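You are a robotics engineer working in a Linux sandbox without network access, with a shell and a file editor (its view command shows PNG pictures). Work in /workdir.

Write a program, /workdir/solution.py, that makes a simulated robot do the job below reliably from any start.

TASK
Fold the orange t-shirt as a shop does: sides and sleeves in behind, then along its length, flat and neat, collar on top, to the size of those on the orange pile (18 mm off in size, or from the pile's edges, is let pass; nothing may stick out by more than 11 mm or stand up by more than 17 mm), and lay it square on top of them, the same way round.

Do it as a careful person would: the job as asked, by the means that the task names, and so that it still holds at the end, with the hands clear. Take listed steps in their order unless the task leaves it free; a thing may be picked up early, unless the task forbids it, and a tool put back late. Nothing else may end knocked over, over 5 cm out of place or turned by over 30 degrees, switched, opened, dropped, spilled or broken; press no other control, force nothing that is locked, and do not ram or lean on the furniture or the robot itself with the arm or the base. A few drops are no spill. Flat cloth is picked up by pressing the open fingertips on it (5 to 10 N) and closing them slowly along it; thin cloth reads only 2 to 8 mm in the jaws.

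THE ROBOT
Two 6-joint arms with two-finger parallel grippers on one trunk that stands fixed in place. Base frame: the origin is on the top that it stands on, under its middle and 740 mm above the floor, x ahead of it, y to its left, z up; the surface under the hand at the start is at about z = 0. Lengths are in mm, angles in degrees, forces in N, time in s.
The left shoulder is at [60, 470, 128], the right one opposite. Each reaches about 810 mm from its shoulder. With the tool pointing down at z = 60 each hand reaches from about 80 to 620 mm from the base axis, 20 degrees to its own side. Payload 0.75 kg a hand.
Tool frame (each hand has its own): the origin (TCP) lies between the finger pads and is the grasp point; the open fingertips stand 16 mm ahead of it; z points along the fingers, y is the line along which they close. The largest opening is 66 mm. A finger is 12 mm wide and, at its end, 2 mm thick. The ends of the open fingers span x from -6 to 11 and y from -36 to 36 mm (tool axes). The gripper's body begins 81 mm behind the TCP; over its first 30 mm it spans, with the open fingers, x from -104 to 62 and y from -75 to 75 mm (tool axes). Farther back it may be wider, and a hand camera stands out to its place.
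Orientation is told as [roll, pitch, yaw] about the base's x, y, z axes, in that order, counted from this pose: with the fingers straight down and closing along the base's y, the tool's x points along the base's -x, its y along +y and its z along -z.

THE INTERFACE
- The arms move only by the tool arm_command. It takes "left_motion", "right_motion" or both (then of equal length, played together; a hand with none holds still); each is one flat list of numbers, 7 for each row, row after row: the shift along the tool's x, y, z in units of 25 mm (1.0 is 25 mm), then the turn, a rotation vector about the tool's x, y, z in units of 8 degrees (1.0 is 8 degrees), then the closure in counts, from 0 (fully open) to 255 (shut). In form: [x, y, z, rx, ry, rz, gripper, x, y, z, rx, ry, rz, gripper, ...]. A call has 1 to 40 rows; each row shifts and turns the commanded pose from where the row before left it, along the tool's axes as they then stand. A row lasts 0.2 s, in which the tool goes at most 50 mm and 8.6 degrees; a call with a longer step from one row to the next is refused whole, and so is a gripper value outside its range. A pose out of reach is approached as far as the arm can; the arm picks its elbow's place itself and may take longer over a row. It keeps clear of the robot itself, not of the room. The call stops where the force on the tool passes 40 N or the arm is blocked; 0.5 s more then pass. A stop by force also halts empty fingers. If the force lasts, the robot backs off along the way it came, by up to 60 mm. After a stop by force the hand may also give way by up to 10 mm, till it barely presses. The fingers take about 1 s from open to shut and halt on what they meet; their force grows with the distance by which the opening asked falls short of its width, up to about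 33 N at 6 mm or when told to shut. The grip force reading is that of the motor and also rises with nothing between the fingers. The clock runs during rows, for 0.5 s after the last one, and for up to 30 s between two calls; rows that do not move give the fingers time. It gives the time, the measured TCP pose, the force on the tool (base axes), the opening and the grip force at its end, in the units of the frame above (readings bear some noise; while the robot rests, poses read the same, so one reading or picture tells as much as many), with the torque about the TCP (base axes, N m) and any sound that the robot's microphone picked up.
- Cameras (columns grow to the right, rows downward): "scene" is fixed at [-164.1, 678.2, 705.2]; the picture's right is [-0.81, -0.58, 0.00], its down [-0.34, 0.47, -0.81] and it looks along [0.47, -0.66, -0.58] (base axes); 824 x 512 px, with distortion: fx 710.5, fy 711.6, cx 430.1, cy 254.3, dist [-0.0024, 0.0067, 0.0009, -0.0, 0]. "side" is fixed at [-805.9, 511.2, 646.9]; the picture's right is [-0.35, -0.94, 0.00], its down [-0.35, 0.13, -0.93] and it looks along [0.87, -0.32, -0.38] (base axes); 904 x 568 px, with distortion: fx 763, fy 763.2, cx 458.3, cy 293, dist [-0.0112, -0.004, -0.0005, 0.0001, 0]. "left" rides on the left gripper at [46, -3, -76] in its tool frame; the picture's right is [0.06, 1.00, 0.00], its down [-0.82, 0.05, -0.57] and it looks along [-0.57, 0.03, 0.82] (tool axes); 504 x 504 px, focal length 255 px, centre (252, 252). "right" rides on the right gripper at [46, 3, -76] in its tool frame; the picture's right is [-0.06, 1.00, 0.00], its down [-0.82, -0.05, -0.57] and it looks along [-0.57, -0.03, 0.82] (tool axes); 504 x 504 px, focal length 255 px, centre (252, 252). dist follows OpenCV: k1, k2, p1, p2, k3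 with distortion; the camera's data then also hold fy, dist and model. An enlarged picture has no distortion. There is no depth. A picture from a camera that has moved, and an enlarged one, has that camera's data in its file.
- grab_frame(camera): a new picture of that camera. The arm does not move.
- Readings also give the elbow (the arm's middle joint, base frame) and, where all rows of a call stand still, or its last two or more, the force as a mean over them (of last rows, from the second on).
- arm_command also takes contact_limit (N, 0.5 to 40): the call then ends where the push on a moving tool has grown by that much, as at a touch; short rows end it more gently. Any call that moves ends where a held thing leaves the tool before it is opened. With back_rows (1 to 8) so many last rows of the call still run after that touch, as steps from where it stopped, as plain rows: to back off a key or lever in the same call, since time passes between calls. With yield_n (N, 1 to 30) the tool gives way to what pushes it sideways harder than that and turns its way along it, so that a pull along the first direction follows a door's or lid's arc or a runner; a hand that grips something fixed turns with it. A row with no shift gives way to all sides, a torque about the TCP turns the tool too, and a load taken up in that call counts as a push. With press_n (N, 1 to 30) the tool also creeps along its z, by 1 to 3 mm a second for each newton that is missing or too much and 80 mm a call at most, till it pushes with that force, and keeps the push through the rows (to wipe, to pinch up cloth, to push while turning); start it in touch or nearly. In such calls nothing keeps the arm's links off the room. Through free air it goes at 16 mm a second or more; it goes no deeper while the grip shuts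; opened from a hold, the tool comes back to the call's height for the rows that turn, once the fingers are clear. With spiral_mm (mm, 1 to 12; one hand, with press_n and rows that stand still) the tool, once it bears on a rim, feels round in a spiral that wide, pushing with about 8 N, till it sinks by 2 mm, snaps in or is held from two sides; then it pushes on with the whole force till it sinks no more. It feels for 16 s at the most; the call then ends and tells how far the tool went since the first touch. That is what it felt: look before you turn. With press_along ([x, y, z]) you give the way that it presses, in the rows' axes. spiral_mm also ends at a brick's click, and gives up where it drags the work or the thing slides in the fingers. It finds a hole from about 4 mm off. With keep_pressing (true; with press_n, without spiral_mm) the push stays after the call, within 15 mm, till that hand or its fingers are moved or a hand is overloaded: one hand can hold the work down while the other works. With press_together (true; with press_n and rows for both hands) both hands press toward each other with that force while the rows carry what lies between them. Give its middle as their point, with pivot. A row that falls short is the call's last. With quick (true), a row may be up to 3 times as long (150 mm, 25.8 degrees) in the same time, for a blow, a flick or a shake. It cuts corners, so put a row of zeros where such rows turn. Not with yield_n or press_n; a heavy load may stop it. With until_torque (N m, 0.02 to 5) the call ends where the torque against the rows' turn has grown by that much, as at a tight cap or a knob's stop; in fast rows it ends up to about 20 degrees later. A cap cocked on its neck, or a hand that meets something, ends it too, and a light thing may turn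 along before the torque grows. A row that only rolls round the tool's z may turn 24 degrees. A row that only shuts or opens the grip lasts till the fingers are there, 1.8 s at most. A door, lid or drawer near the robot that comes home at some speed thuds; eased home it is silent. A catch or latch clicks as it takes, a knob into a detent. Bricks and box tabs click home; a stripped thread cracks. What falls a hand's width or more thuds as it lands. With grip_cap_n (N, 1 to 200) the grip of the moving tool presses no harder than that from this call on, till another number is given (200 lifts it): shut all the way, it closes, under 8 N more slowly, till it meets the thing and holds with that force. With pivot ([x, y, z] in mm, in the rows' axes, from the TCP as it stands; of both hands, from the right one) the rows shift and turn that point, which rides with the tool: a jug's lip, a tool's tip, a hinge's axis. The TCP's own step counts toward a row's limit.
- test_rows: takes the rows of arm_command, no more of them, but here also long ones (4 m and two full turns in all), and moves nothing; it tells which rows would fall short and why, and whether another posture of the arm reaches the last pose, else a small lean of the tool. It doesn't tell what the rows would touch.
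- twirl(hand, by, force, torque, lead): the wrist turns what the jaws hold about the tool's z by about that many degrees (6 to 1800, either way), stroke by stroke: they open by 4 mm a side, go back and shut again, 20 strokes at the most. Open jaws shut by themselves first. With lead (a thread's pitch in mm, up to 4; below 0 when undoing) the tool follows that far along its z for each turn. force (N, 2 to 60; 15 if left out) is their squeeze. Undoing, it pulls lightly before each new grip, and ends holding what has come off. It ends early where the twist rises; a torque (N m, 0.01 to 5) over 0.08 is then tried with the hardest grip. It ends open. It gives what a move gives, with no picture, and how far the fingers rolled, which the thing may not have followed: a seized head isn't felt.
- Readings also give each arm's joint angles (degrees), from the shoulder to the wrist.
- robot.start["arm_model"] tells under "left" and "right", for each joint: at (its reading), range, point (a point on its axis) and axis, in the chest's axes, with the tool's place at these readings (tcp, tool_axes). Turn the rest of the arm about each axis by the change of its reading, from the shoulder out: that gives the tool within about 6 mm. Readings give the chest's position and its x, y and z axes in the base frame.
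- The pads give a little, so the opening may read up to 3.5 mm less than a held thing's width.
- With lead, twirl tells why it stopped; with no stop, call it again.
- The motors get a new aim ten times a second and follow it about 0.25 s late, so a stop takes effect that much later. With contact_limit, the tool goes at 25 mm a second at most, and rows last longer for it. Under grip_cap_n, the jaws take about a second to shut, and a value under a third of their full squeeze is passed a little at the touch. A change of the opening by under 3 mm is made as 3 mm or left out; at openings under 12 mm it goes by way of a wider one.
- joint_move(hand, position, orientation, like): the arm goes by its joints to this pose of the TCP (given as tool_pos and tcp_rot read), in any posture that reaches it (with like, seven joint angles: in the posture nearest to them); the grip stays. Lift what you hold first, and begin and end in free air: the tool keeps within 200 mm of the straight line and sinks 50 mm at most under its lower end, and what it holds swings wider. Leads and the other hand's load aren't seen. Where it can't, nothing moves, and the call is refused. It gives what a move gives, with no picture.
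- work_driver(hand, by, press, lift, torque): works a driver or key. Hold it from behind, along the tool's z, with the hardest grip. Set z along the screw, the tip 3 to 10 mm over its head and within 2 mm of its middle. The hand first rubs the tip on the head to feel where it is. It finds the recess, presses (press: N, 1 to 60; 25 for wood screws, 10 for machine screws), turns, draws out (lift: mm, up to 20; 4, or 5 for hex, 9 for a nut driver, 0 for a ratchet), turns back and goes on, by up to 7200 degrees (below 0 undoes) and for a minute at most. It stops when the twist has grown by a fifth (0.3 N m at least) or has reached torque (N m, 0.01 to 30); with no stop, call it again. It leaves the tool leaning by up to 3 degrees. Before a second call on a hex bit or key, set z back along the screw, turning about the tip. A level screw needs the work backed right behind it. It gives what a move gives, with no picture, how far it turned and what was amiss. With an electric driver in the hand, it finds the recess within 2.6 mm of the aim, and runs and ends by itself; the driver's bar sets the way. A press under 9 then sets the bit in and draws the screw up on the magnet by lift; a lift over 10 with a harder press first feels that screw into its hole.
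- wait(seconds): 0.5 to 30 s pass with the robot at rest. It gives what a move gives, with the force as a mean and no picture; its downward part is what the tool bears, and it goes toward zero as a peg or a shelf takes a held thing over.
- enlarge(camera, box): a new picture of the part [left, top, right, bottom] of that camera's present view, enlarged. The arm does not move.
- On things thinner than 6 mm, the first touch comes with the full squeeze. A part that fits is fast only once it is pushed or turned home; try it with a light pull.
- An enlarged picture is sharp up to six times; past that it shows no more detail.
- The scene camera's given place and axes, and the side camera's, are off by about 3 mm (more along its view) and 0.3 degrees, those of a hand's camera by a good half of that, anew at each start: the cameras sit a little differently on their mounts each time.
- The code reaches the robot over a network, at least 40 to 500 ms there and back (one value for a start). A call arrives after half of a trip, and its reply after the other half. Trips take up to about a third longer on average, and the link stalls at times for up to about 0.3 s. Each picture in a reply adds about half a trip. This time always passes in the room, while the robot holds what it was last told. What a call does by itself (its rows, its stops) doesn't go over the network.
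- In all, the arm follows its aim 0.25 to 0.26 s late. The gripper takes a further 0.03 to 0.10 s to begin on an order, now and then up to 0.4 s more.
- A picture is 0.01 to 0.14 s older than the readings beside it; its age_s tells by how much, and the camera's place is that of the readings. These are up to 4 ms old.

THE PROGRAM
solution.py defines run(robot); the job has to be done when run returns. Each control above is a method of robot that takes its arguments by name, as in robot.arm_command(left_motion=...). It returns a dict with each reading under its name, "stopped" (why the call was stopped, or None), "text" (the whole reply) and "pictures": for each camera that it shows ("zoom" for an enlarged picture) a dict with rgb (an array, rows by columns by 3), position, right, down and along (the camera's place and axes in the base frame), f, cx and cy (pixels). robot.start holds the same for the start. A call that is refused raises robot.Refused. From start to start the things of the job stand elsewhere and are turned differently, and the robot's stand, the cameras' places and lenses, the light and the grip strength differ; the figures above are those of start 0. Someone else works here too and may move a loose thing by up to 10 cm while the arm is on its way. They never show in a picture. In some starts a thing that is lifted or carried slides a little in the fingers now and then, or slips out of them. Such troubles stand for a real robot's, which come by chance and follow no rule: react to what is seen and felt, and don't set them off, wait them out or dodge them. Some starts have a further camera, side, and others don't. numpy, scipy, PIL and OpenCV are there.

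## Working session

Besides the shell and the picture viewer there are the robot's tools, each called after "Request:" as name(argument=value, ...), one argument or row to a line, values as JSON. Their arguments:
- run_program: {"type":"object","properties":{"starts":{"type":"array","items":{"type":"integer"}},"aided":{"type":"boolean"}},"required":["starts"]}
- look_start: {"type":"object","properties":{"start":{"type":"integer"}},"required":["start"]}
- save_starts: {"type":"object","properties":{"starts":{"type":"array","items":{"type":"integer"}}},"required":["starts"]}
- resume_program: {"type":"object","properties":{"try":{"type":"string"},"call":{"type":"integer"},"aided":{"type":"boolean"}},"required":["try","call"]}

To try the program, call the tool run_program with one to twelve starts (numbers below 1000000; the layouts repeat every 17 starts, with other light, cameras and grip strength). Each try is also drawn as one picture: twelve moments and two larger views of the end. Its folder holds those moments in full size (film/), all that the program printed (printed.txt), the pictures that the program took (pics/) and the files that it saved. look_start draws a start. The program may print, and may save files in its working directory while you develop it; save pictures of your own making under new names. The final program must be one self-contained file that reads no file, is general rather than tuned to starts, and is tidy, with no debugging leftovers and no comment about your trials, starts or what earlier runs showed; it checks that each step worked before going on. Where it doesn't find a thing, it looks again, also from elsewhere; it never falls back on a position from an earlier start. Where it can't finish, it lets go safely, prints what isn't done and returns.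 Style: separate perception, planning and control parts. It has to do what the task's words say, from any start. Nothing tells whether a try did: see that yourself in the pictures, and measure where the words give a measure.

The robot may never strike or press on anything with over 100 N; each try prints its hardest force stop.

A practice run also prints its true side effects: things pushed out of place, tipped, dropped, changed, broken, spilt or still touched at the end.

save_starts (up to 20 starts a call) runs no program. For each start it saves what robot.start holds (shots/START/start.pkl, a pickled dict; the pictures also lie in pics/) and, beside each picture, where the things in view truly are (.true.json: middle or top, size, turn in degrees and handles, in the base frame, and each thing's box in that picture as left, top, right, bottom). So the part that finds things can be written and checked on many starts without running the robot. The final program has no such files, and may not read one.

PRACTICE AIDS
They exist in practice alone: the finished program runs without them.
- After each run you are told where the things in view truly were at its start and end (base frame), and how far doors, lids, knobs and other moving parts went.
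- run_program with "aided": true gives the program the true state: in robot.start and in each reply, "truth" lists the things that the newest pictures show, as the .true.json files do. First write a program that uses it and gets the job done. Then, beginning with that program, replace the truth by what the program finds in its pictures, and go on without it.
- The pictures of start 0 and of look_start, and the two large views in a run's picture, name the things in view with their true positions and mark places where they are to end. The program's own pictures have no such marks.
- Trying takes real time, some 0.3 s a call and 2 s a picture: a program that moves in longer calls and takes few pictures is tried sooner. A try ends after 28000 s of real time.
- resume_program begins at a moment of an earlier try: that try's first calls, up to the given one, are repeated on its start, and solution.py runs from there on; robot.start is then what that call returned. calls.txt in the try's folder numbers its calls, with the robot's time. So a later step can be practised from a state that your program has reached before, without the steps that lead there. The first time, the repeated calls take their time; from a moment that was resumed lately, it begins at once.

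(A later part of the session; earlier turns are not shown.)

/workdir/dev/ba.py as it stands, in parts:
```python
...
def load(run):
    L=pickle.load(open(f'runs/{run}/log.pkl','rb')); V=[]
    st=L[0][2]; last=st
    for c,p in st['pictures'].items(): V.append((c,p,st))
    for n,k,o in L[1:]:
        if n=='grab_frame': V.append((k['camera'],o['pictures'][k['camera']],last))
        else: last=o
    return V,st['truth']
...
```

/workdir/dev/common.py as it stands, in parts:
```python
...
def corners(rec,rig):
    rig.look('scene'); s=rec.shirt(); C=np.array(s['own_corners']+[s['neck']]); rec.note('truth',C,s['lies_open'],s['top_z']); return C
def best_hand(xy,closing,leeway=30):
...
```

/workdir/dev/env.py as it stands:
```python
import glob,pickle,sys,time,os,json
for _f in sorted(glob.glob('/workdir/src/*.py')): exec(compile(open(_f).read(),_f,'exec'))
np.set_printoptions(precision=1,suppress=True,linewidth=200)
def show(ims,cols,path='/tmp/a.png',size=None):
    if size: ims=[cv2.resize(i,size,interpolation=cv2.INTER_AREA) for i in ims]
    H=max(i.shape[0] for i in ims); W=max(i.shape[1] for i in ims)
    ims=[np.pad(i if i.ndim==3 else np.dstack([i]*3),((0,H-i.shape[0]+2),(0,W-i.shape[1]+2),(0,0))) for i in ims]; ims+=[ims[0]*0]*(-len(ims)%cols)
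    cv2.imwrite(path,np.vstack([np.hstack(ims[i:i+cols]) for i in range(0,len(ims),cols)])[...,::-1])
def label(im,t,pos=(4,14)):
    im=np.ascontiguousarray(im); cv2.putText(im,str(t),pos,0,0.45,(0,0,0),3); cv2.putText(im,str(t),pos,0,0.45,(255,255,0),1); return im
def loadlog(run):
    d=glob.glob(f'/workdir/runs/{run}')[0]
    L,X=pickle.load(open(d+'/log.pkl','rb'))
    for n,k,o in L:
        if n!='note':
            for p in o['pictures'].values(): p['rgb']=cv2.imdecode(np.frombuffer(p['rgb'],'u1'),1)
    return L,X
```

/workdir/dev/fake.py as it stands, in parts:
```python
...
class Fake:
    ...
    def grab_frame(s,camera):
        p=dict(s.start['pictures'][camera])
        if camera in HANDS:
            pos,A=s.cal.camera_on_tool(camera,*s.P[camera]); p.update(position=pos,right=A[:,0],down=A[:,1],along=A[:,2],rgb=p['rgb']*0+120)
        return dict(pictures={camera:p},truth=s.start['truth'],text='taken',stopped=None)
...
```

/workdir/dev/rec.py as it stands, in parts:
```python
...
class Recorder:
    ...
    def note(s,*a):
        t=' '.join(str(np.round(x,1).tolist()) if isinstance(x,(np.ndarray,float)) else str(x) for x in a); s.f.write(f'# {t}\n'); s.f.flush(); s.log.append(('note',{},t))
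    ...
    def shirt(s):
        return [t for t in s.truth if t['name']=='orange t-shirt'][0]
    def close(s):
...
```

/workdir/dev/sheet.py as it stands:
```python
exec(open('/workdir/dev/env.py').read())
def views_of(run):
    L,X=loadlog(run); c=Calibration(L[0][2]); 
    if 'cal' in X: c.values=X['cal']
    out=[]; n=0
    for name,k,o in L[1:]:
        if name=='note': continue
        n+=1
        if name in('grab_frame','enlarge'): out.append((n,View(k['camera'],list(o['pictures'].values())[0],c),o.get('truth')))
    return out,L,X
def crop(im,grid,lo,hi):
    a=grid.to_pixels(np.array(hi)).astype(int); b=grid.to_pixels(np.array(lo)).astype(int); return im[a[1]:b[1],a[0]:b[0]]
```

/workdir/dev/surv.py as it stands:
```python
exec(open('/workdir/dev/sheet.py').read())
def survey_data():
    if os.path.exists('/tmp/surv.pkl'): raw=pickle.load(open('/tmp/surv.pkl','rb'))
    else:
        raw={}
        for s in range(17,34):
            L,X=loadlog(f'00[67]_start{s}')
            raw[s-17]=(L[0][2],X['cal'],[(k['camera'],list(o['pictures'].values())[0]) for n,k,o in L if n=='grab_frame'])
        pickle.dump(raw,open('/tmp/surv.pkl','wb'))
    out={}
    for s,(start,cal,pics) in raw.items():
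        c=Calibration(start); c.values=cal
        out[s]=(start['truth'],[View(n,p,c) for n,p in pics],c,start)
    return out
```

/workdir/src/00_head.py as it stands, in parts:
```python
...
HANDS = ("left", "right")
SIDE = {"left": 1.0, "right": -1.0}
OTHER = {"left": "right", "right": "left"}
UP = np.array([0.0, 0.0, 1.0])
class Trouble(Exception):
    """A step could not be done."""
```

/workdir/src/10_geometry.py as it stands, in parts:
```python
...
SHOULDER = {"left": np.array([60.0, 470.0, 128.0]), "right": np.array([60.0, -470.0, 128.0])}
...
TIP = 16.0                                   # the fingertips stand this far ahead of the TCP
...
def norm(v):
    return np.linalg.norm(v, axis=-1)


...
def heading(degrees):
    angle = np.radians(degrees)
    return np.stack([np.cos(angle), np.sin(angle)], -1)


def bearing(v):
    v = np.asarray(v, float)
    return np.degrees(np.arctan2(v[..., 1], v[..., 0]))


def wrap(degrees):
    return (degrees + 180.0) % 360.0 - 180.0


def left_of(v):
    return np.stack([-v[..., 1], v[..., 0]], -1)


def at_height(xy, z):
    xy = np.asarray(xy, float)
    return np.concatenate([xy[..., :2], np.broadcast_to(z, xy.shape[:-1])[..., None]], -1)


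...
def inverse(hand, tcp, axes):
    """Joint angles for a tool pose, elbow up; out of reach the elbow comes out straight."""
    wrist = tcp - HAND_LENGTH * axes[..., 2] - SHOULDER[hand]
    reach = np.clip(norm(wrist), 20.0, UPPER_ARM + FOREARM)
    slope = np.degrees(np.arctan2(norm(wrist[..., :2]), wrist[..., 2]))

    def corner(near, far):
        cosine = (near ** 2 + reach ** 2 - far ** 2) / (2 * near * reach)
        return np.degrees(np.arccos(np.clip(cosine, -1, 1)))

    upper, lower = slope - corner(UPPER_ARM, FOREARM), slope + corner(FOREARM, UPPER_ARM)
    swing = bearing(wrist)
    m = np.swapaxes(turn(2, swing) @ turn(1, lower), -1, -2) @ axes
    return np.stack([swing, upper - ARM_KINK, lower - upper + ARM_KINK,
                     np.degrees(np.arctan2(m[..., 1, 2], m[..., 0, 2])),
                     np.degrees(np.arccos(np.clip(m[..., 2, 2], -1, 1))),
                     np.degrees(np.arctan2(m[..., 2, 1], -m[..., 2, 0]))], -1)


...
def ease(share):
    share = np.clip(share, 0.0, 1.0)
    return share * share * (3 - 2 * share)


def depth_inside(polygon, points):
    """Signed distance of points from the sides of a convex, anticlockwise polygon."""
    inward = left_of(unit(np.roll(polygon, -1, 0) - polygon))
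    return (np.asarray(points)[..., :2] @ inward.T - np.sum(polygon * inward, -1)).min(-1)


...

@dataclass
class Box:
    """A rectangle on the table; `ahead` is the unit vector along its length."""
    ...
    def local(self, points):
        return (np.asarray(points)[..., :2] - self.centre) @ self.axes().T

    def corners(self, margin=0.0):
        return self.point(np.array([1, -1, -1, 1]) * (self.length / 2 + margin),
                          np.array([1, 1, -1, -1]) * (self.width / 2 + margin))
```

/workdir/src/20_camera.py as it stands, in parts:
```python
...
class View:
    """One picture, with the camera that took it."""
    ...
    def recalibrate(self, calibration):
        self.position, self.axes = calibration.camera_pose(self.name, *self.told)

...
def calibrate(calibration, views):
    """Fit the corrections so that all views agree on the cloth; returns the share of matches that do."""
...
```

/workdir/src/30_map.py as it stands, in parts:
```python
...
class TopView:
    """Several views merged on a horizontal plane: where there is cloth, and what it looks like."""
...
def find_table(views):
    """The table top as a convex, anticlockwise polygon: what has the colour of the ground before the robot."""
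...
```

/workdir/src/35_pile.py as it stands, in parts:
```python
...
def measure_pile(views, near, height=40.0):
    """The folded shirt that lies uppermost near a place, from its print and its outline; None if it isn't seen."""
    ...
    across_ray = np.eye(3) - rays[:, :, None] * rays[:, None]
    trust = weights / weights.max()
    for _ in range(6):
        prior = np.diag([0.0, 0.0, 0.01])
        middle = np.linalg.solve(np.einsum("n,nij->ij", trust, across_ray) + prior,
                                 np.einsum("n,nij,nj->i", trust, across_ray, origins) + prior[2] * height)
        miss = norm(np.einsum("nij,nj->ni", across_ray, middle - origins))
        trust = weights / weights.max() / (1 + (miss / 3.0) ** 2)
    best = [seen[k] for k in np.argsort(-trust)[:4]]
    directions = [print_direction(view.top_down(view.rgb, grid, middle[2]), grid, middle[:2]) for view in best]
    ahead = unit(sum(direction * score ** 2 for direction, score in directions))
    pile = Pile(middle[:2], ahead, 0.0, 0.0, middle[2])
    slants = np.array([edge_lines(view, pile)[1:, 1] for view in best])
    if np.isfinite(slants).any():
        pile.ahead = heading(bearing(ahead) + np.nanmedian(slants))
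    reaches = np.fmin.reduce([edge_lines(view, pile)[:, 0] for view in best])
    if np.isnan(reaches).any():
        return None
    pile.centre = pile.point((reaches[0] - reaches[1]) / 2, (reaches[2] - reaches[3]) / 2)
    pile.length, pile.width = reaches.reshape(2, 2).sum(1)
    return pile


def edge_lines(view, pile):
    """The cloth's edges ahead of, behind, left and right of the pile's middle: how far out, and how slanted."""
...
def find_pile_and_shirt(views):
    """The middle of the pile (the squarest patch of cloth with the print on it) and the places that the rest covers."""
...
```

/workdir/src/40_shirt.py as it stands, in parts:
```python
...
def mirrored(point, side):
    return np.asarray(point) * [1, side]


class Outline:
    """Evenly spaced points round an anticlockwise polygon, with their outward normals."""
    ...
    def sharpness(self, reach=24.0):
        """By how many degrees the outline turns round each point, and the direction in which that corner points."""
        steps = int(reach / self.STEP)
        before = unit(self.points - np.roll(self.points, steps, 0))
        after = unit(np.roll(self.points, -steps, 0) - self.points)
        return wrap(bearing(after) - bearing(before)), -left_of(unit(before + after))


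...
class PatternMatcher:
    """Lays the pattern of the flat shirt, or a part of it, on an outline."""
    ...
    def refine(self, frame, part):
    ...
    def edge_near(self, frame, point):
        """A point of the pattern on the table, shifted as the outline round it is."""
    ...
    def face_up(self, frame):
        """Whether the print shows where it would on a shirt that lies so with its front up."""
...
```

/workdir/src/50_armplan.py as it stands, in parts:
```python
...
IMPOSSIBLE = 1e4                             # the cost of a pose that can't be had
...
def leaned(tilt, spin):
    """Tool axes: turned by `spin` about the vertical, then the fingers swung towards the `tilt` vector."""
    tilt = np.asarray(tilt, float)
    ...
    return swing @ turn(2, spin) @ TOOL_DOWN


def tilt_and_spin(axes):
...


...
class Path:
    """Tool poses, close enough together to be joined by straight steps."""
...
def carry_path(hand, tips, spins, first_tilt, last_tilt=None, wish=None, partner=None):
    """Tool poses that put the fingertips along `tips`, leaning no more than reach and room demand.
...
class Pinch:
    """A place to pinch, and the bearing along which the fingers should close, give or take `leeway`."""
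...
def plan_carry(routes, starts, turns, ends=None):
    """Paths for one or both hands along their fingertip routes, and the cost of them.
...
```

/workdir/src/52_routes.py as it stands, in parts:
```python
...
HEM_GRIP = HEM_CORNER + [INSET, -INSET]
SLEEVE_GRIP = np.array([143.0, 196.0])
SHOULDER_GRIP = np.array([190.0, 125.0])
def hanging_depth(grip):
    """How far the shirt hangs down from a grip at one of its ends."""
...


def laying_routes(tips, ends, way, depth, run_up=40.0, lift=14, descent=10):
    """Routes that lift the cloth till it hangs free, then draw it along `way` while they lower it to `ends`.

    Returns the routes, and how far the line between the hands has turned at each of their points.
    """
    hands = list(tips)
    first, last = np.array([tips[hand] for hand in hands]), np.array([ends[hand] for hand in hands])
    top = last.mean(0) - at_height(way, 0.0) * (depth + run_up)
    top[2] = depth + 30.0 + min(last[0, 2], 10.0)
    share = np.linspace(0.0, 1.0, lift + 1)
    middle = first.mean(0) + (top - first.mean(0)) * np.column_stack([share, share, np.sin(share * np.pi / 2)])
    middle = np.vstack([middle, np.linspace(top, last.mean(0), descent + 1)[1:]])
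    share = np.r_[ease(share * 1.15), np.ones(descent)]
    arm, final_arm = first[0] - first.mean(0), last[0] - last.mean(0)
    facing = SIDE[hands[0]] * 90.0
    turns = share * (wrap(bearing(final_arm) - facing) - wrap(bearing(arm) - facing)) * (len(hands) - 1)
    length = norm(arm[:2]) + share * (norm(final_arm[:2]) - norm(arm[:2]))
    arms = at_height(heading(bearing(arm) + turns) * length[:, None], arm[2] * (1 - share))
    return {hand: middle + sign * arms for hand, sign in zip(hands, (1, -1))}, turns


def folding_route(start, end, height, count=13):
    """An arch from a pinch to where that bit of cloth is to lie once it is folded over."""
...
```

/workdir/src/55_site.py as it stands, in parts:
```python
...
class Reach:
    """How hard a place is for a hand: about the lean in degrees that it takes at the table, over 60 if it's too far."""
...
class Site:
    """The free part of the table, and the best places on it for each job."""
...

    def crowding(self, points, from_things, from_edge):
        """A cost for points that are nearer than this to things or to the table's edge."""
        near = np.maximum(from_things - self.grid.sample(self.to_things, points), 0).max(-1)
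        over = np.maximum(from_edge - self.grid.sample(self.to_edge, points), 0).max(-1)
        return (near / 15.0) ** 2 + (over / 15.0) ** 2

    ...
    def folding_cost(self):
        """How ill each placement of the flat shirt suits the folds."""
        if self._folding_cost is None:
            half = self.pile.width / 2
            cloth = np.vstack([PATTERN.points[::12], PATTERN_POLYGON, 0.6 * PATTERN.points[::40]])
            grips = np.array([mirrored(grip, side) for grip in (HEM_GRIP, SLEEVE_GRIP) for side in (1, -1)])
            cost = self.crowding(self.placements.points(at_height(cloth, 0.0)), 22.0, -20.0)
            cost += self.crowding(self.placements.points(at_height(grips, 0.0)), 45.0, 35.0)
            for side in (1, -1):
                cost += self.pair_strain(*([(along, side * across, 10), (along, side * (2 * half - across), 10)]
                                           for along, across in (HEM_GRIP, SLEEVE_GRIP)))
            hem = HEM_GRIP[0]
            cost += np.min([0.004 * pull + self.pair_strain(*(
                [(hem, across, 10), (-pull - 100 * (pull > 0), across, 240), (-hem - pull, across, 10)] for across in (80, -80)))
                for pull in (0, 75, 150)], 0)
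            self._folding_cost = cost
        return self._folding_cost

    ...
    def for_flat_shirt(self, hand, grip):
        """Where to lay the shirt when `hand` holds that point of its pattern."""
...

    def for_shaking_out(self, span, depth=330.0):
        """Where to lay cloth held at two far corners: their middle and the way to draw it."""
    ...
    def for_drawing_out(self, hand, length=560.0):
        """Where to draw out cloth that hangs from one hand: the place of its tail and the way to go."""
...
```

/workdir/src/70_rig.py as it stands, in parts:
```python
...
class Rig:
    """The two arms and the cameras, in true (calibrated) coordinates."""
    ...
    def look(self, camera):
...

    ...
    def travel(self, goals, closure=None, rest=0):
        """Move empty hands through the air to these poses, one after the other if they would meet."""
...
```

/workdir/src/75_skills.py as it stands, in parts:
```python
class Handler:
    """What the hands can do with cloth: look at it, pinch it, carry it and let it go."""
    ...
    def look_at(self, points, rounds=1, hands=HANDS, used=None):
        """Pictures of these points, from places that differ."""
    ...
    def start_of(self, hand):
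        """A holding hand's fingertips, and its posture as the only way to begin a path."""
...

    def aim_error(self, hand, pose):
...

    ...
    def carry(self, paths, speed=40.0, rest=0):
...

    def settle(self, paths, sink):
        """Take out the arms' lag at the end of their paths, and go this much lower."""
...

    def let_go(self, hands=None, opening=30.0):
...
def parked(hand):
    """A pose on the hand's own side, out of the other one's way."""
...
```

View /tmp/a.png

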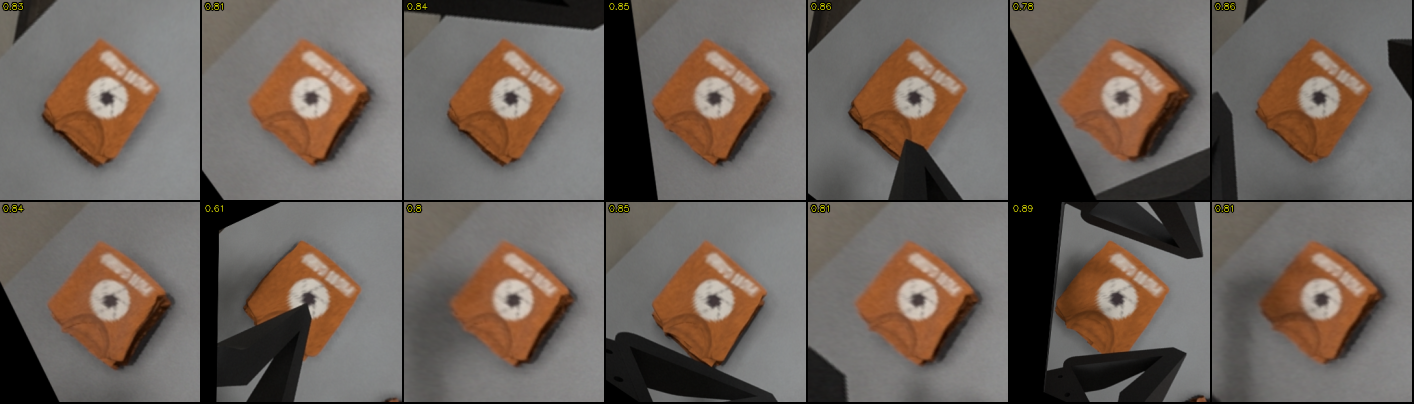

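```bash
cd /workdir; python3 - <<'E'
p='src/35_pile.py'; s=open(p).read()
s=s.replace("best = [seen[k] for k in np.argsort(-trust)[:4]]","best = [seen[k] for k in np.argsort(-trust)[:5]]")
s=s.replace("heading(bearing(ahead) + np.nanmedian(slants))","heading(bearing(ahead) + 0.6 * np.nanmedian(slants))")
s=s.replace("""    reaches = np.fmin.reduce([edge_lines(view, pile)[:, 0] for view in best])
    if np.isnan(reaches).any():
        return None
""","""    reaches = np.fmin.reduce([edge_lines(view, pile)[:, 0] for view in best])
    if np.isnan(reaches).any():
        reaches = np.fmin.reduce([edge_lines(view, pile)[:, 0] for view in seen])
    if np.isnan(reaches).any():
        return None
""")
open(p,'w').write(s)
E
cat > /tmp/v.py <<'E'
exec(open('/workdir/dev/surv.py').read())
D=survey_data()
for s in (16,15,2,11):
    T,V,c,st=D[s]
    H=[v for v in V if v.name in HANDS]; old=c.values.copy()
    for fixed in ([],[View(n,p,c) for n,p in st['pictures'].items() if n=='scene'],[View(n,p,c) for n,p in st['pictures'].items() if n not in HANDS]):
        c.values=c.values*0
        for v in V: v.recalibrate(c)
        ag=calibrate(c,H+fixed)
        P=Box(np.array(T[1]['centre'][:2]),heading(T[1]['yaw']+90),244,215)
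        p=measure_pile(H,P.centre)
        print(s,round(ag,2),len(fixed),c.values[:2].ravel(),p and (P.local(p.centre),round(p.height,1),round(wrap(bearing(p.ahead)-bearing(P.ahead)),1),round(p.length),round(p.width)))
E
python3 /tmp/v.py
```

```text
16 0.95 0 [ 0.3  0.6 -0.8  0.2  0.7  4.7  1.2  0.4  0.  -1.9 -2.7 -0.5] (array([-0.5, -4.8]), np.float64(34.6), np.float64(-1.8), 232, 208)
16 0.94 1 [ 0.3  0.5 -0.8  0.2  0.7  4.7  1.2  0.3  0.  -1.9 -2.7 -0.5] (array([-0.6, -4.9]), np.float64(35.1), np.float64(-1.8), 232, 208)
16 0.94 2 [ 0.2  0.5 -0.8  0.2  0.7  4.7  1.1  0.3  0.  -1.9 -2.7 -0.5] (array([-0.7, -4.3]), np.float64(35.3), np.float64(-2.0), 231, 208)
15 0.69 0 [-0.2  0.1 -0.1  1.6  0.8 -0.2 -0.4 -0.4  0.2  3.  -0.8 -0.6] (array([ 3.1, -1.1]), np.float64(34.4), np.float64(-1.0), 233, 204)
15 0.69 1 [-0.2  0.1 -0.1  1.6  0.8 -0.2 -0.5 -0.4  0.2  3.  -0.8 -0.7] (array([ 2.7, -0.7]), np.float64(35.7), np.float64(-1.0), 232, 204)
15 0.69 2 [-0.2  0.2 -0.1  1.7  0.8 -0.2 -0.4 -0.   0.1  3.  -0.8 -0.6] (array([ 3.1, -0.6]), np.float64(33.2), np.float64(-0.8), 233, 204)
2 0.69 0 [ 1.4  0.3 -0.6 -3.9 -1.1  2.1 -0.8 -0.5  0.5  0.2  0.2  3.1] (array([-0.8,  0.3]), np.float64(38.2), np.float64(-3.8), 230, 211)
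2 0.7 1 [ 1.4  0.2 -0.6 -3.9 -1.1  2.1 -0.8 -0.4  0.4  0.2  0.2  3.1] (array([-0.8, -0.2]), np.float64(38.2), np.float64(-3.8), 230, 210)
2 0.7 2 [ 1.5  0.  -0.4 -3.9 -1.   2.1 -0.7 -0.4  0.4  0.1  0.2  3.1] (array([-1. ,  0.1]), np.float64(35.2), np.float64(-3.7), 232, 211)
11 0.77 0 [ 0.3  0.4 -0.1  0.1  0.8  2.1  0.7  0.2 -0.3  0.6 -2.2  1.9] (array([ 0.5, -0.3]), np.float64(34.0), np.float64(-1.6), 231, 210)
11 0.77 1 [ 0.2  0.3 -0.1  0.2  0.9  2.1  0.7  0.2 -0.3  0.6 -2.2  1.9] (array([ 1.4, -0.3]), np.float64(35.3), np.float64(-1.8), 231, 210)
11 0.77 2 [ 0.3  0.3 -0.1  0.2  0.9  2.1  0.7  0.2 -0.3  0.6 -2.2  1.9] (array([ 1.2, -0.5]), np.float64(35.3), np.float64(-1.6), 231, 210)
```

```bash
cd /workdir; python3 - <<'E'
p='src/52_routes.py'; s=open(p).read()
s=s.replace("def laying_routes(tips, ends, way, depth, run_up=40.0, lift=14, descent=10):","def laying_routes(tips, ends, way, depth, run_up=40.0, floor=0.0, lift=14, descent=10):")
s=s.replace("top[2] = depth + 30.0 + min(last[0, 2], 10.0)","top[2] = floor + depth + 35.0")
open(p,'w').write(s)
p='src/55_site.py'; s=open(p).read()
s=s.replace('''    def crowding(self''','''    def above(self, place, gap):
        """The point this far above whatever lies at a place."""
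        on_pile = depth_inside(self.pile.corners(30.0), place) > 0
        return at_height(place, gap + on_pile * (self.pile.height + 6.0))

    def crowding(self''')
s=s.replace("cloth = np.vstack([PATTERN.points[::12], PATTERN_POLYGON, 0.6 * PATTERN.points[::40]])","cloth = np.vstack([PATTERN.points[::10], PATTERN_POLYGON, 0.8 * PATTERN.points[::16]])")
open(p,'w').write(s)
p='src/10_geometry.py'; s=open(p).read()
s=s.replace('''@dataclass
class Box''','''def spots_around(points, margin, z=0.0, step=45.0):
    """A raster of spots that covers these places and a margin round them."""
    points = np.asarray(points, float).reshape(-1, np.shape(points)[-1])[:, :2]
    low, high = points.min(0) - margin, points.max(0) + margin
    spots = np.mgrid[low[0]:high[0] + step:step, low[1]:high[1] + step:step].reshape(2, -1).T
    return at_height(spots[cKDTree(points).query(spots)[0] <= margin], z)


@dataclass
class Box''')
open(p,'w').write(s)
E
cat > dev/e5.py <<'E'

class Job:
    def __init__(self, robot):
        self.rig = Rig(robot)
        self.hands = Handler(self.rig)
        self.reach = Reach()

    def survey(self):
        rig, used = self.rig, {hand: [] for hand in HANDS}
        overview = self.hands.look_at(at_height(np.mgrid[-20:800:80, -600:601:80].reshape(2, -1).T, 0.0), 3, used=used)
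        near, shirt = find_pile_and_shirt(overview)
        close = self.hands.look_at(np.vstack([spots_around(shirt, 20.0, 30.0, 30.0), spots_around([near], 150.0, 35.0)]), 3, used=used)
        fixed = [View(name, picture, rig.calibration) for name, picture in rig.robot.start["pictures"].items() if name not in HANDS]
        trace("calib", calibrate(rig.calibration, overview + close + fixed)); rig.robot.extra['cal']=rig.calibration.values
        self.pile = measure_pile(overview + close, near)
        self.site = Site(find_table(overview + close), self.pile, self.reach)
        trace("pile", self.pile.centre, bearing(self.pile.ahead), self.pile.length, self.pile.width, self.pile.height); rig.robot.extra['pile']=vars(self.pile)
        return TopView(close, pile=self.pile)

    def inspect(self, places, tag, rounds=2):
        used = {hand: [] for hand in HANDS}
        views = self.hands.look_at(spots_around(places, 70.0, 0.0, 55.0), rounds, used=used)
        top = TopView(views, pile=self.pile)
        trace("inspect", tag, len(views)); truth()
        return top

    def handle(self, pinches, routes_for, opening, turns=None, wish=None):
        """plan; returns (cost, paths)"""
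        starts = {hand: pinch.options(hand) for hand, pinch in pinches.items()}
        if not all(starts.values()):
            return None, np.inf
        return plan_carry(routes_for, starts, np.zeros(len(next(iter(routes_for.values())))) if turns is None else turns, wish)

    def pinch_alone(self, hand, pinch):
        options = pinch.options(hand)
        if not options:
            raise Trouble("out of reach")
        axes = leaned(*options[0][1:])
        self.hands.pinch({hand: (pinch.point - TIP * axes[:, 2], axes)}, V['opening'])

    def draw_out(self, hand):
        line = self.site.for_drawing_out(hand)
        tip, start = self.hands.start_of(hand)
        end = at_height(line.point(490.0, 0.0), 75.0)
        routes, _ = laying_routes({hand: tip}, {hand: end}, line.ahead, 555.0, run_up=-65.0)
        turns = ease(np.linspace(0, 1.6, len(routes[hand]))) * wrap(bearing(end - SHOULDER[hand]) - start[0][2]) * 0.7
        paths, cost = plan_carry(routes, {hand: start}, turns)
        trace("draw", hand, line.centre, bearing(line.ahead), cost)
        self.hands.carry(paths, speed=48.0)
        other = OTHER[hand]
        views = self.hands.look_at(spots_around(line.point(np.arange(0, 200, 40.0), 0.0), 90.0), hands=[other])
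        top = TopView(views, pile=self.pile); trace("tail",len(views)); truth()
        outline = Outline.of(top)
        sharp, pointing = outline.sharpness()
        tip = self.rig.tip(hand)
        k = (norm(outline.points - tip[:2]) + 0.15 * sharp - 1000 * ~outline.real).argmax()
        self.pinch_alone(other, Pinch(at_height(outline.points[k] - 13.0 * pointing[k], 0.0), bearing(pointing[k]) + 90, 90.0))

    def shake_out(self, top):
        outline = Outline.of(top)
        sharp, pointing = outline.sharpness()
        score = 0.5 * sharp + norm(outline.points - outline.points.mean(0)) - 1000 * ~outline.real
        peaks = np.nonzero(score == ndimage.maximum_filter1d(score, 15, mode="wrap"))[0]
        options = []
        for k in peaks:
            pinch = Pinch(at_height(outline.points[k] - 13.0 * pointing[k], 0.0), bearing(pointing[k]) + 90, 90.0)
            crowd = self.site.crowding(pinch.point[None], 45.0, 25.0)
            options += [(score[k] - 6 * pinch.cost(hand) - 15 * crowd, hand, pinch) for hand in HANDS]
        _, hand, pinch = max(options, key=lambda option: option[0])
        self.pinch_alone(hand, pinch)
        self.draw_out(hand)
        for _ in range(V['regrasp']):
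            self.hands.let_go([hand])
            self.rig.travel({hand: parked(hand)})
            hand = OTHER[hand]
            self.draw_out(hand)
        tips, starts = ({h: self.hands.start_of(h)[k] for h in HANDS} for k in (0, 1))
        span = norm(self.rig.tip("left") - self.rig.tip("right")) + 8.0
        frame = self.site.for_shaking_out(span)
        across = left_of(frame.ahead) * np.sign(frame.ahead[0]) * span / 2
        ends = {h: self.site.above(frame.centre + SIDE[h] * across, 10.0) for h in HANDS}
        routes, turns = laying_routes(tips, ends, frame.ahead, 335.0)
        paths, cost = plan_carry(routes, starts, turns)
        trace("shake", span, frame.centre, bearing(frame.ahead), cost)
        self.hands.carry(paths, speed=45.0)
        self.hands.let_go()
        return np.vstack([frame.point(-depth, np.linspace(-1, 1, 9) * (span / 2 - 0.4 * depth)) for depth in (0, 100, 200, 300)])

    def lay_flat(self, matcher, frame, part):
        edge, grip = (np.array([199.0, 130.0]), SHOULDER_GRIP) if part == "collar" else (HEM_CORNER, HEM_GRIP)
        points = {side: at_height(matcher.edge_near(frame, mirrored(edge, side)) + mirrored(grip - edge, side) @ frame.axes(), 0.0)
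                  for side in (1, -1)}
        flip = -1 if matcher.face_up(frame) else 1
        options = []
        for hand in HANDS:
            sides = {hand: 1, OTHER[hand]: -1}
            pinches = {h: Pinch(points[side], bearing(frame.ahead)) for h, side in sides.items()}
            crossed = max(abs(wrap(bearing(points[sides["left"]] - points[sides["right"]]) - 90.0)) - 80.0, 0) / 10.0
            goal, cost = self.site.for_flat_shirt(hand if flip > 0 else OTHER[hand], grip)
            options.append((cost + crossed ** 2 + sum(pinch.cost(h) for h, pinch in pinches.items()), sides, pinches, goal))
        cost, sides, pinches, goal = min(options, key=lambda option: option[0])
        ends = {h: at_height(goal.point(*mirrored(grip - [0, 3], side * flip)), 9.0) for h, side in sides.items()}
        for run_up in (50.0, 20.0, -10.0):
            routes, turns = laying_routes({h: pinch.point for h, pinch in pinches.items()}, ends, goal.ahead * np.sign(grip[0]),
                                          hanging_depth(grip), run_up)
            paths, effort = self.handle(pinches, routes, V['opening'], turns)
            if effort < IMPOSSIBLE / 50:
                break
        trace("lay", part, flip, cost, goal.centre, bearing(goal.ahead), run_up, effort)
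        if paths is None: raise Trouble("no way")
        self.hands.pinch({h: (path.tcp[0], path.axes[0]) for h, path in paths.items()}, V['opening'])
        self.hands.carry(paths, speed=42.0)
        if V['release'] == 'touch':
            self.hands.settle(paths, 11.0)
        self.hands.let_go()
        return goal.point(*np.vstack([PATTERN.points[::10], 0.5 * PATTERN.points[::20]]).T)

    def spread(self, top):
        lays = 0
        for attempt in range(7):
            matcher = PatternMatcher(top)
            fits = {part: matcher.fit(part) for part in ("whole", "collar", "hem")}
            frame, support = fits["whole"]
            trace("fits", *[x for p, (f, s) in fits.items() for x in (p, 100*s, matcher.face_up(f))], 'sleeves', *[100*matcher.support(frame, ("sleeve", k), 14) for k in (1, -1)])
            good = matcher.support(frame, "whole", 16.0) > 0.85 and not matcher.face_up(frame)
            if good and lays >= len(V['holds']) or lays >= 4:
                return matcher, frame
            wish = V['holds'][lays] if lays < len(V['holds']) else ("hem" if last == "collar" else "collar")
            usable = [p for p in ("collar", "hem") if matcher.support(fits[p][0], p, 9.0 if p == "collar" else 18.0) > 0.85]
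            try:
                if usable:
                    last = wish if wish in usable else usable[0]
                    places = self.lay_flat(matcher, fits[last][0], last)
                    lays += 1
                else:
                    places = self.shake_out(top)
            except Trouble as trouble:
                trace("trouble", trouble)
                self.hands.let_go()
                places = spots_around([[330.0, 0.0]], 300.0)
            top = self.inspect(places, "spread")
        raise Trouble("not spread")

    def fold(self, starts, ends, heights, closing, opening, leeway=30.0):
        """starts/ends: list of 3D points"""
        options = []
        for order in itertools.permutations(HANDS, len(starts)):
            pinches = {h: Pinch(p, closing, leeway) for h, p in zip(order, starts)}
            routes = {h: folding_route(p, q, z) for h, p, q, z in zip(order, starts, ends, heights)}
            paths, cost = self.handle(pinches, routes, opening)
            options.append((cost, paths))
        cost, paths = min(options, key=lambda option: option[0])
        trace("fold", cost, list(paths or []), *starts, *ends)
        if cost > IMPOSSIBLE: raise Trouble("fold out of reach")
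        self.hands.pinch({h: (path.tcp[0], path.axes[0]) for h, path in paths.items()}, opening)
        self.hands.carry(paths, speed=28.0)
        self.hands.settle(paths, 4.0)
        trace("placed", *[x for h,p in paths.items() for x in (h,self.hands.aim_error(h,(p.tcp[-1],p.axes[-1])),tilt_and_spin(p.axes[-1])[0])])
        self.hands.let_go()

    def fold_side(self, matcher, frame, side):
        half = 104.0
        edge, grip = {'mid': (np.array([151.0, 203.0]), SLEEVE_GRIP), 'tip': (SLEEVE_TIP, SLEEVE_TIP + [-4, -14])}[V['top']]
        starts, ends, heights = [], [], []
        for e, g in ((HEM_CORNER, HEM_GRIP), (edge, grip)):
            point = matcher.edge_near(frame, mirrored(e, side)) + mirrored(g - e, side) @ frame.axes()
            starts.append(at_height(point, 0.0))
            ends.append(at_height(frame.point(g[0], side * (2 * half - g[1] + 10.0)), 13.0))
            heights.append(0.75 * (g[1] - half))
        closing = bearing(frame.ahead) + V['close']
        if V['side'] == 'two':
            self.fold(starts, ends, heights, closing, V['opening'], 45.0)
        else:
            order = (0, 1) if V['side'] == 'hemfirst' else (1, 0)
            k = order[0]
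            self.fold([starts[k]], [ends[k]], [heights[k]], closing, V['opening'], 45.0)
            m = PatternMatcher(self.inspect(frame.point(*PATTERN.points[::10].T), "half", 1))
            k = order[1]; e, g = ((HEM_CORNER, HEM_GRIP), (edge, grip))[k]
            start = at_height(m.edge_near(frame, mirrored(e, side)) + mirrored(g - e, side) @ frame.axes(), 0.0)
            self.fold([start], [ends[k]], [heights[k]], closing, V['opening'], 45.0)

    def extent(self, top, frame):
        local = frame.local(Outline.of(top).points)
        return local

    def run(self):
        matcher, frame = self.spread(self.survey())
        for side in (1, -1):
            self.fold_side(matcher, frame, side)
            top = self.inspect(frame.point(*PATTERN.points[::10].T), "side")
            matcher = PatternMatcher(top)
            if side == 1: frame = matcher.refine(frame, "whole")
        local = self.extent(top, frame)
        middle = np.abs(local[:, 1]) < 85
        hem, neck = np.median(local[middle & (local[:, 0] < -150), 0]), np.percentile(local[middle & (local[:, 0] > 150), 0], 95)
        def edges(v):
            near = np.abs(local[:, 0] - v) < 25
            return np.median(local[near & (local[:, 1] > 0), 1]), np.median(local[near & (local[:, 1] < 0), 1])
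        trace("strip", hem, neck, *[np.array(edges(v)) for v in (-190, -100, 0, 100, 165)])
        (hl, hr), (tl, tr) = edges(hem + 45), edges(165)
        if V['length'] == 'hem':
            starts = [at_height(frame.point(hem + 12, u), 0.0) for u in (hl - 24, hr + 24)]
            ends = [at_height(frame.point(neck - 15 - 22, (tl + tr) / 2 + k * ((hl - hr) / 2 - 24)), 24.0) for k in (1, -1)]
        else:
            starts = [at_height(frame.point(neck - 26, u), 0.0) for u in (tl - 24, tr + 24)]
            ends = [at_height(frame.point(hem + 22, (hl + hr) / 2 + k * ((tl - tr) / 2 - 24)), 22.0) for k in (1, -1)]
        self.fold(starts, ends, [175.0] * 2, bearing(frame.ahead), max(V['opening'], 30.0))
        way = 1.0 if V['length'] == 'hem' else -1.0
        area = frame.point(way * np.array([0, 0, 230, 230, 115]), np.array([100, -100, 100, -100, 0]))
        top = self.inspect(area, "packet")
        local = self.extent(top, frame) * [way, way]
        middle = np.abs(local[:, 1]) < 30
        back, front = np.median(local[middle & (local[:, 0] < 100), 0]), np.median(local[middle & (local[:, 0] > 100), 0])
        left, right = edges(110)
        trace("packet", back, front, local[:, 0].max(), left, right, local[:, 1].max(), local[:, 1].min())
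        ahead, u = frame.ahead * way, (left + right) / 2
        packet = Box(frame.centre + ahead * (back + front) / 2 + left_of(ahead) * u, ahead, front - back, left - right)
        pile = self.pile
        end = 1.0 if V['carry'] == 'collar' else -1.0
        inset = 14.0
        point = at_height(packet.point(end * (packet.length / 2 - inset), 0.0), 0.0)
        depth = packet.length - inset - 8
        goal = at_height(pile.point(end * (-pile.length / 2 + depth - 3), 0.0), pile.height + 16.0)
        drawn = end * pile.ahead
        peel = -end * packet.ahead
        flip = V['length'] == 'hem'
        if flip and end < 0: pass
        hang = at_height(point[:2] + peel * depth * 0.8, depth + 40)
        over = at_height(goal[:2] - drawn * (depth + 5), pile.height + depth + 45)
        route = np.vstack([np.linspace(point, hang, 8), np.linspace(hang, over, 12)[1:], np.linspace(over, over - 35 * UP, 3)[1:], np.linspace(over - 35 * UP, goal, 10)[1:]])
        angle = wrap(bearing(drawn) - bearing(peel if flip else -peel))
        options = []
        for hand, a in itertools.product(HANDS, (angle, angle - 360 * np.sign(angle))):
            if abs(a) > 260: continue
            turns = np.r_[np.zeros(7), ease(np.linspace(0, 1, 12)) * a, np.full(11, a)]
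            wish = np.vstack([np.zeros((21, 2)), np.linspace(0, 1, 9)[:, None] * -drawn * V['lean']])
            for cost, tilt, spin in Pinch(point, bearing(packet.ahead), 8.0).options(hand):
                path, effort = carry_path(hand, route, spin + turns, tilt, wish=wish)
                options.append((cost + effort + abs(a) / 100, hand, path, a))
        cost, hand, path, a = min(options, key=lambda option: option[0])
        trace("stack", cost, hand, a, point, goal, tilt_and_spin(path.axes[-1])[0])
        self.hands.pinch({hand: (path.tcp[0], path.axes[0])}, 40.0)
        self.hands.carry({hand: Path(path.tcp[:19], path.axes[:19])}, speed=35.0, rest=2)
        for c in self.rig.robot.start['pictures']:
            if c != hand: self.rig.look(c)
        self.hands.carry({hand: Path(path.tcp[18:], path.axes[18:])}, speed=25.0)
        self.hands.settle({hand: path}, 3.0)
        self.hands.let_go(opening=45.0)
        self.inspect(pile.corners(), "final")

BASE=dict(regrasp=1,opening=26.0,holds=['collar'],release='air',top='mid',side='two',close=90.0,length='hem',carry='collar',lean=40.0)
def experiment(rec):
    global trace, truth, V
    trace=rec.note
    def truth():
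        t=[t for t in (rec.truth or []) if t['name']=='orange t-shirt']
        if t: rec.note('truth',np.array(t[0]['own_corners']+[t[0]['neck']]),100*t[0]['lies_open'],t[0]['top_z'])
    key=round(float(np.sum(np.array(rec.start['pictures']['scene']['position'])*[1,7,31])),1)
    V={**BASE,**VARIANTS.get(key,{})}; trace(VARIANTS.get(key))
    Job(rec).run()
E
cat > dev/variants.py <<'E'
# usage: variants.py "{start: dict}" -> prints the table keyed by the scene camera's place
import sys,pickle,numpy as np
out={}
for s,v in eval(sys.argv[1]).items():
    st=pickle.load(open(f'/workdir/shots/{s}/start.pkl','rb'))
    out[round(float(np.sum(np.array(st['pictures']['scene']['position'])*[1,7,31])),1)]=v
print('VARIANTS=',out)
E
sed -i 's/        if hands_gap(\*s.P.values())<0: print(.  hands touch.)/        if arms_gap(*[arm_spheres(h,*s.P[h]) for h in HANDS])<0: print("  hands touch")/' dev/fake.py
```

```text
(no output)
```

Request:
save_starts(
  starts=[41,43,44,49,58,60,61,66,75,77,78,83],
)

```text
shots/41: start.pkl, pics/000_scene.true.json, pics/000_right.true.json, pics/000_left.true.json, pics/000_side.true.json
shots/43: start.pkl, pics/000_scene.true.json, pics/000_right.true.json, pics/000_left.true.json, pics/000_side.true.json
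shots/44: start.pkl, pics/000_scene.true.json, pics/000_right.true.json, pics/000_left.true.json, pics/000_side.true.json
shots/49: start.pkl, pics/000_scene.true.json, pics/000_right.true.json, pics/000_left.true.json, pics/000_side.true.json
shots/58: start.pkl, pics/000_scene.true.json, pics/000_right.true.json, pics/000_left.true.json, pics/000_side.true.json
shots/60: start.pkl, pics/000_scene.true.json, pics/000_right.true.json, pics/000_left.true.json, pics/000_side.true.json
shots/61: start.pkl, pics/000_scene.true.json, pics/000_right.true.json, pics/000_left.true.json, pics/000_side.true.json
shots/66: start.pkl, pics/000_scene.true.json, pics/000_right.true.json, pics/000_left.true.json, pics/000_side.true.json
shots/75: start.pkl, pics/000_scene.true.json, pics/000_right.true.json, pics/000_left.true.json, pics/000_side.true.json
shots/77: start.pkl, pics/000_scene.true.json, pics/000_right.true.json, pics/000_left.true.json, pics/000_side.true.json
shots/78: start.pkl, pics/000_scene.true.json, pics/000_right.true.json, pics/000_left.true.json, pics/000_side.true.json
shots/83: start.pkl, pics/000_scene.true.json, pics/000_right.true.json, pics/000_left.true.json, pics/000_side.true.json
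```

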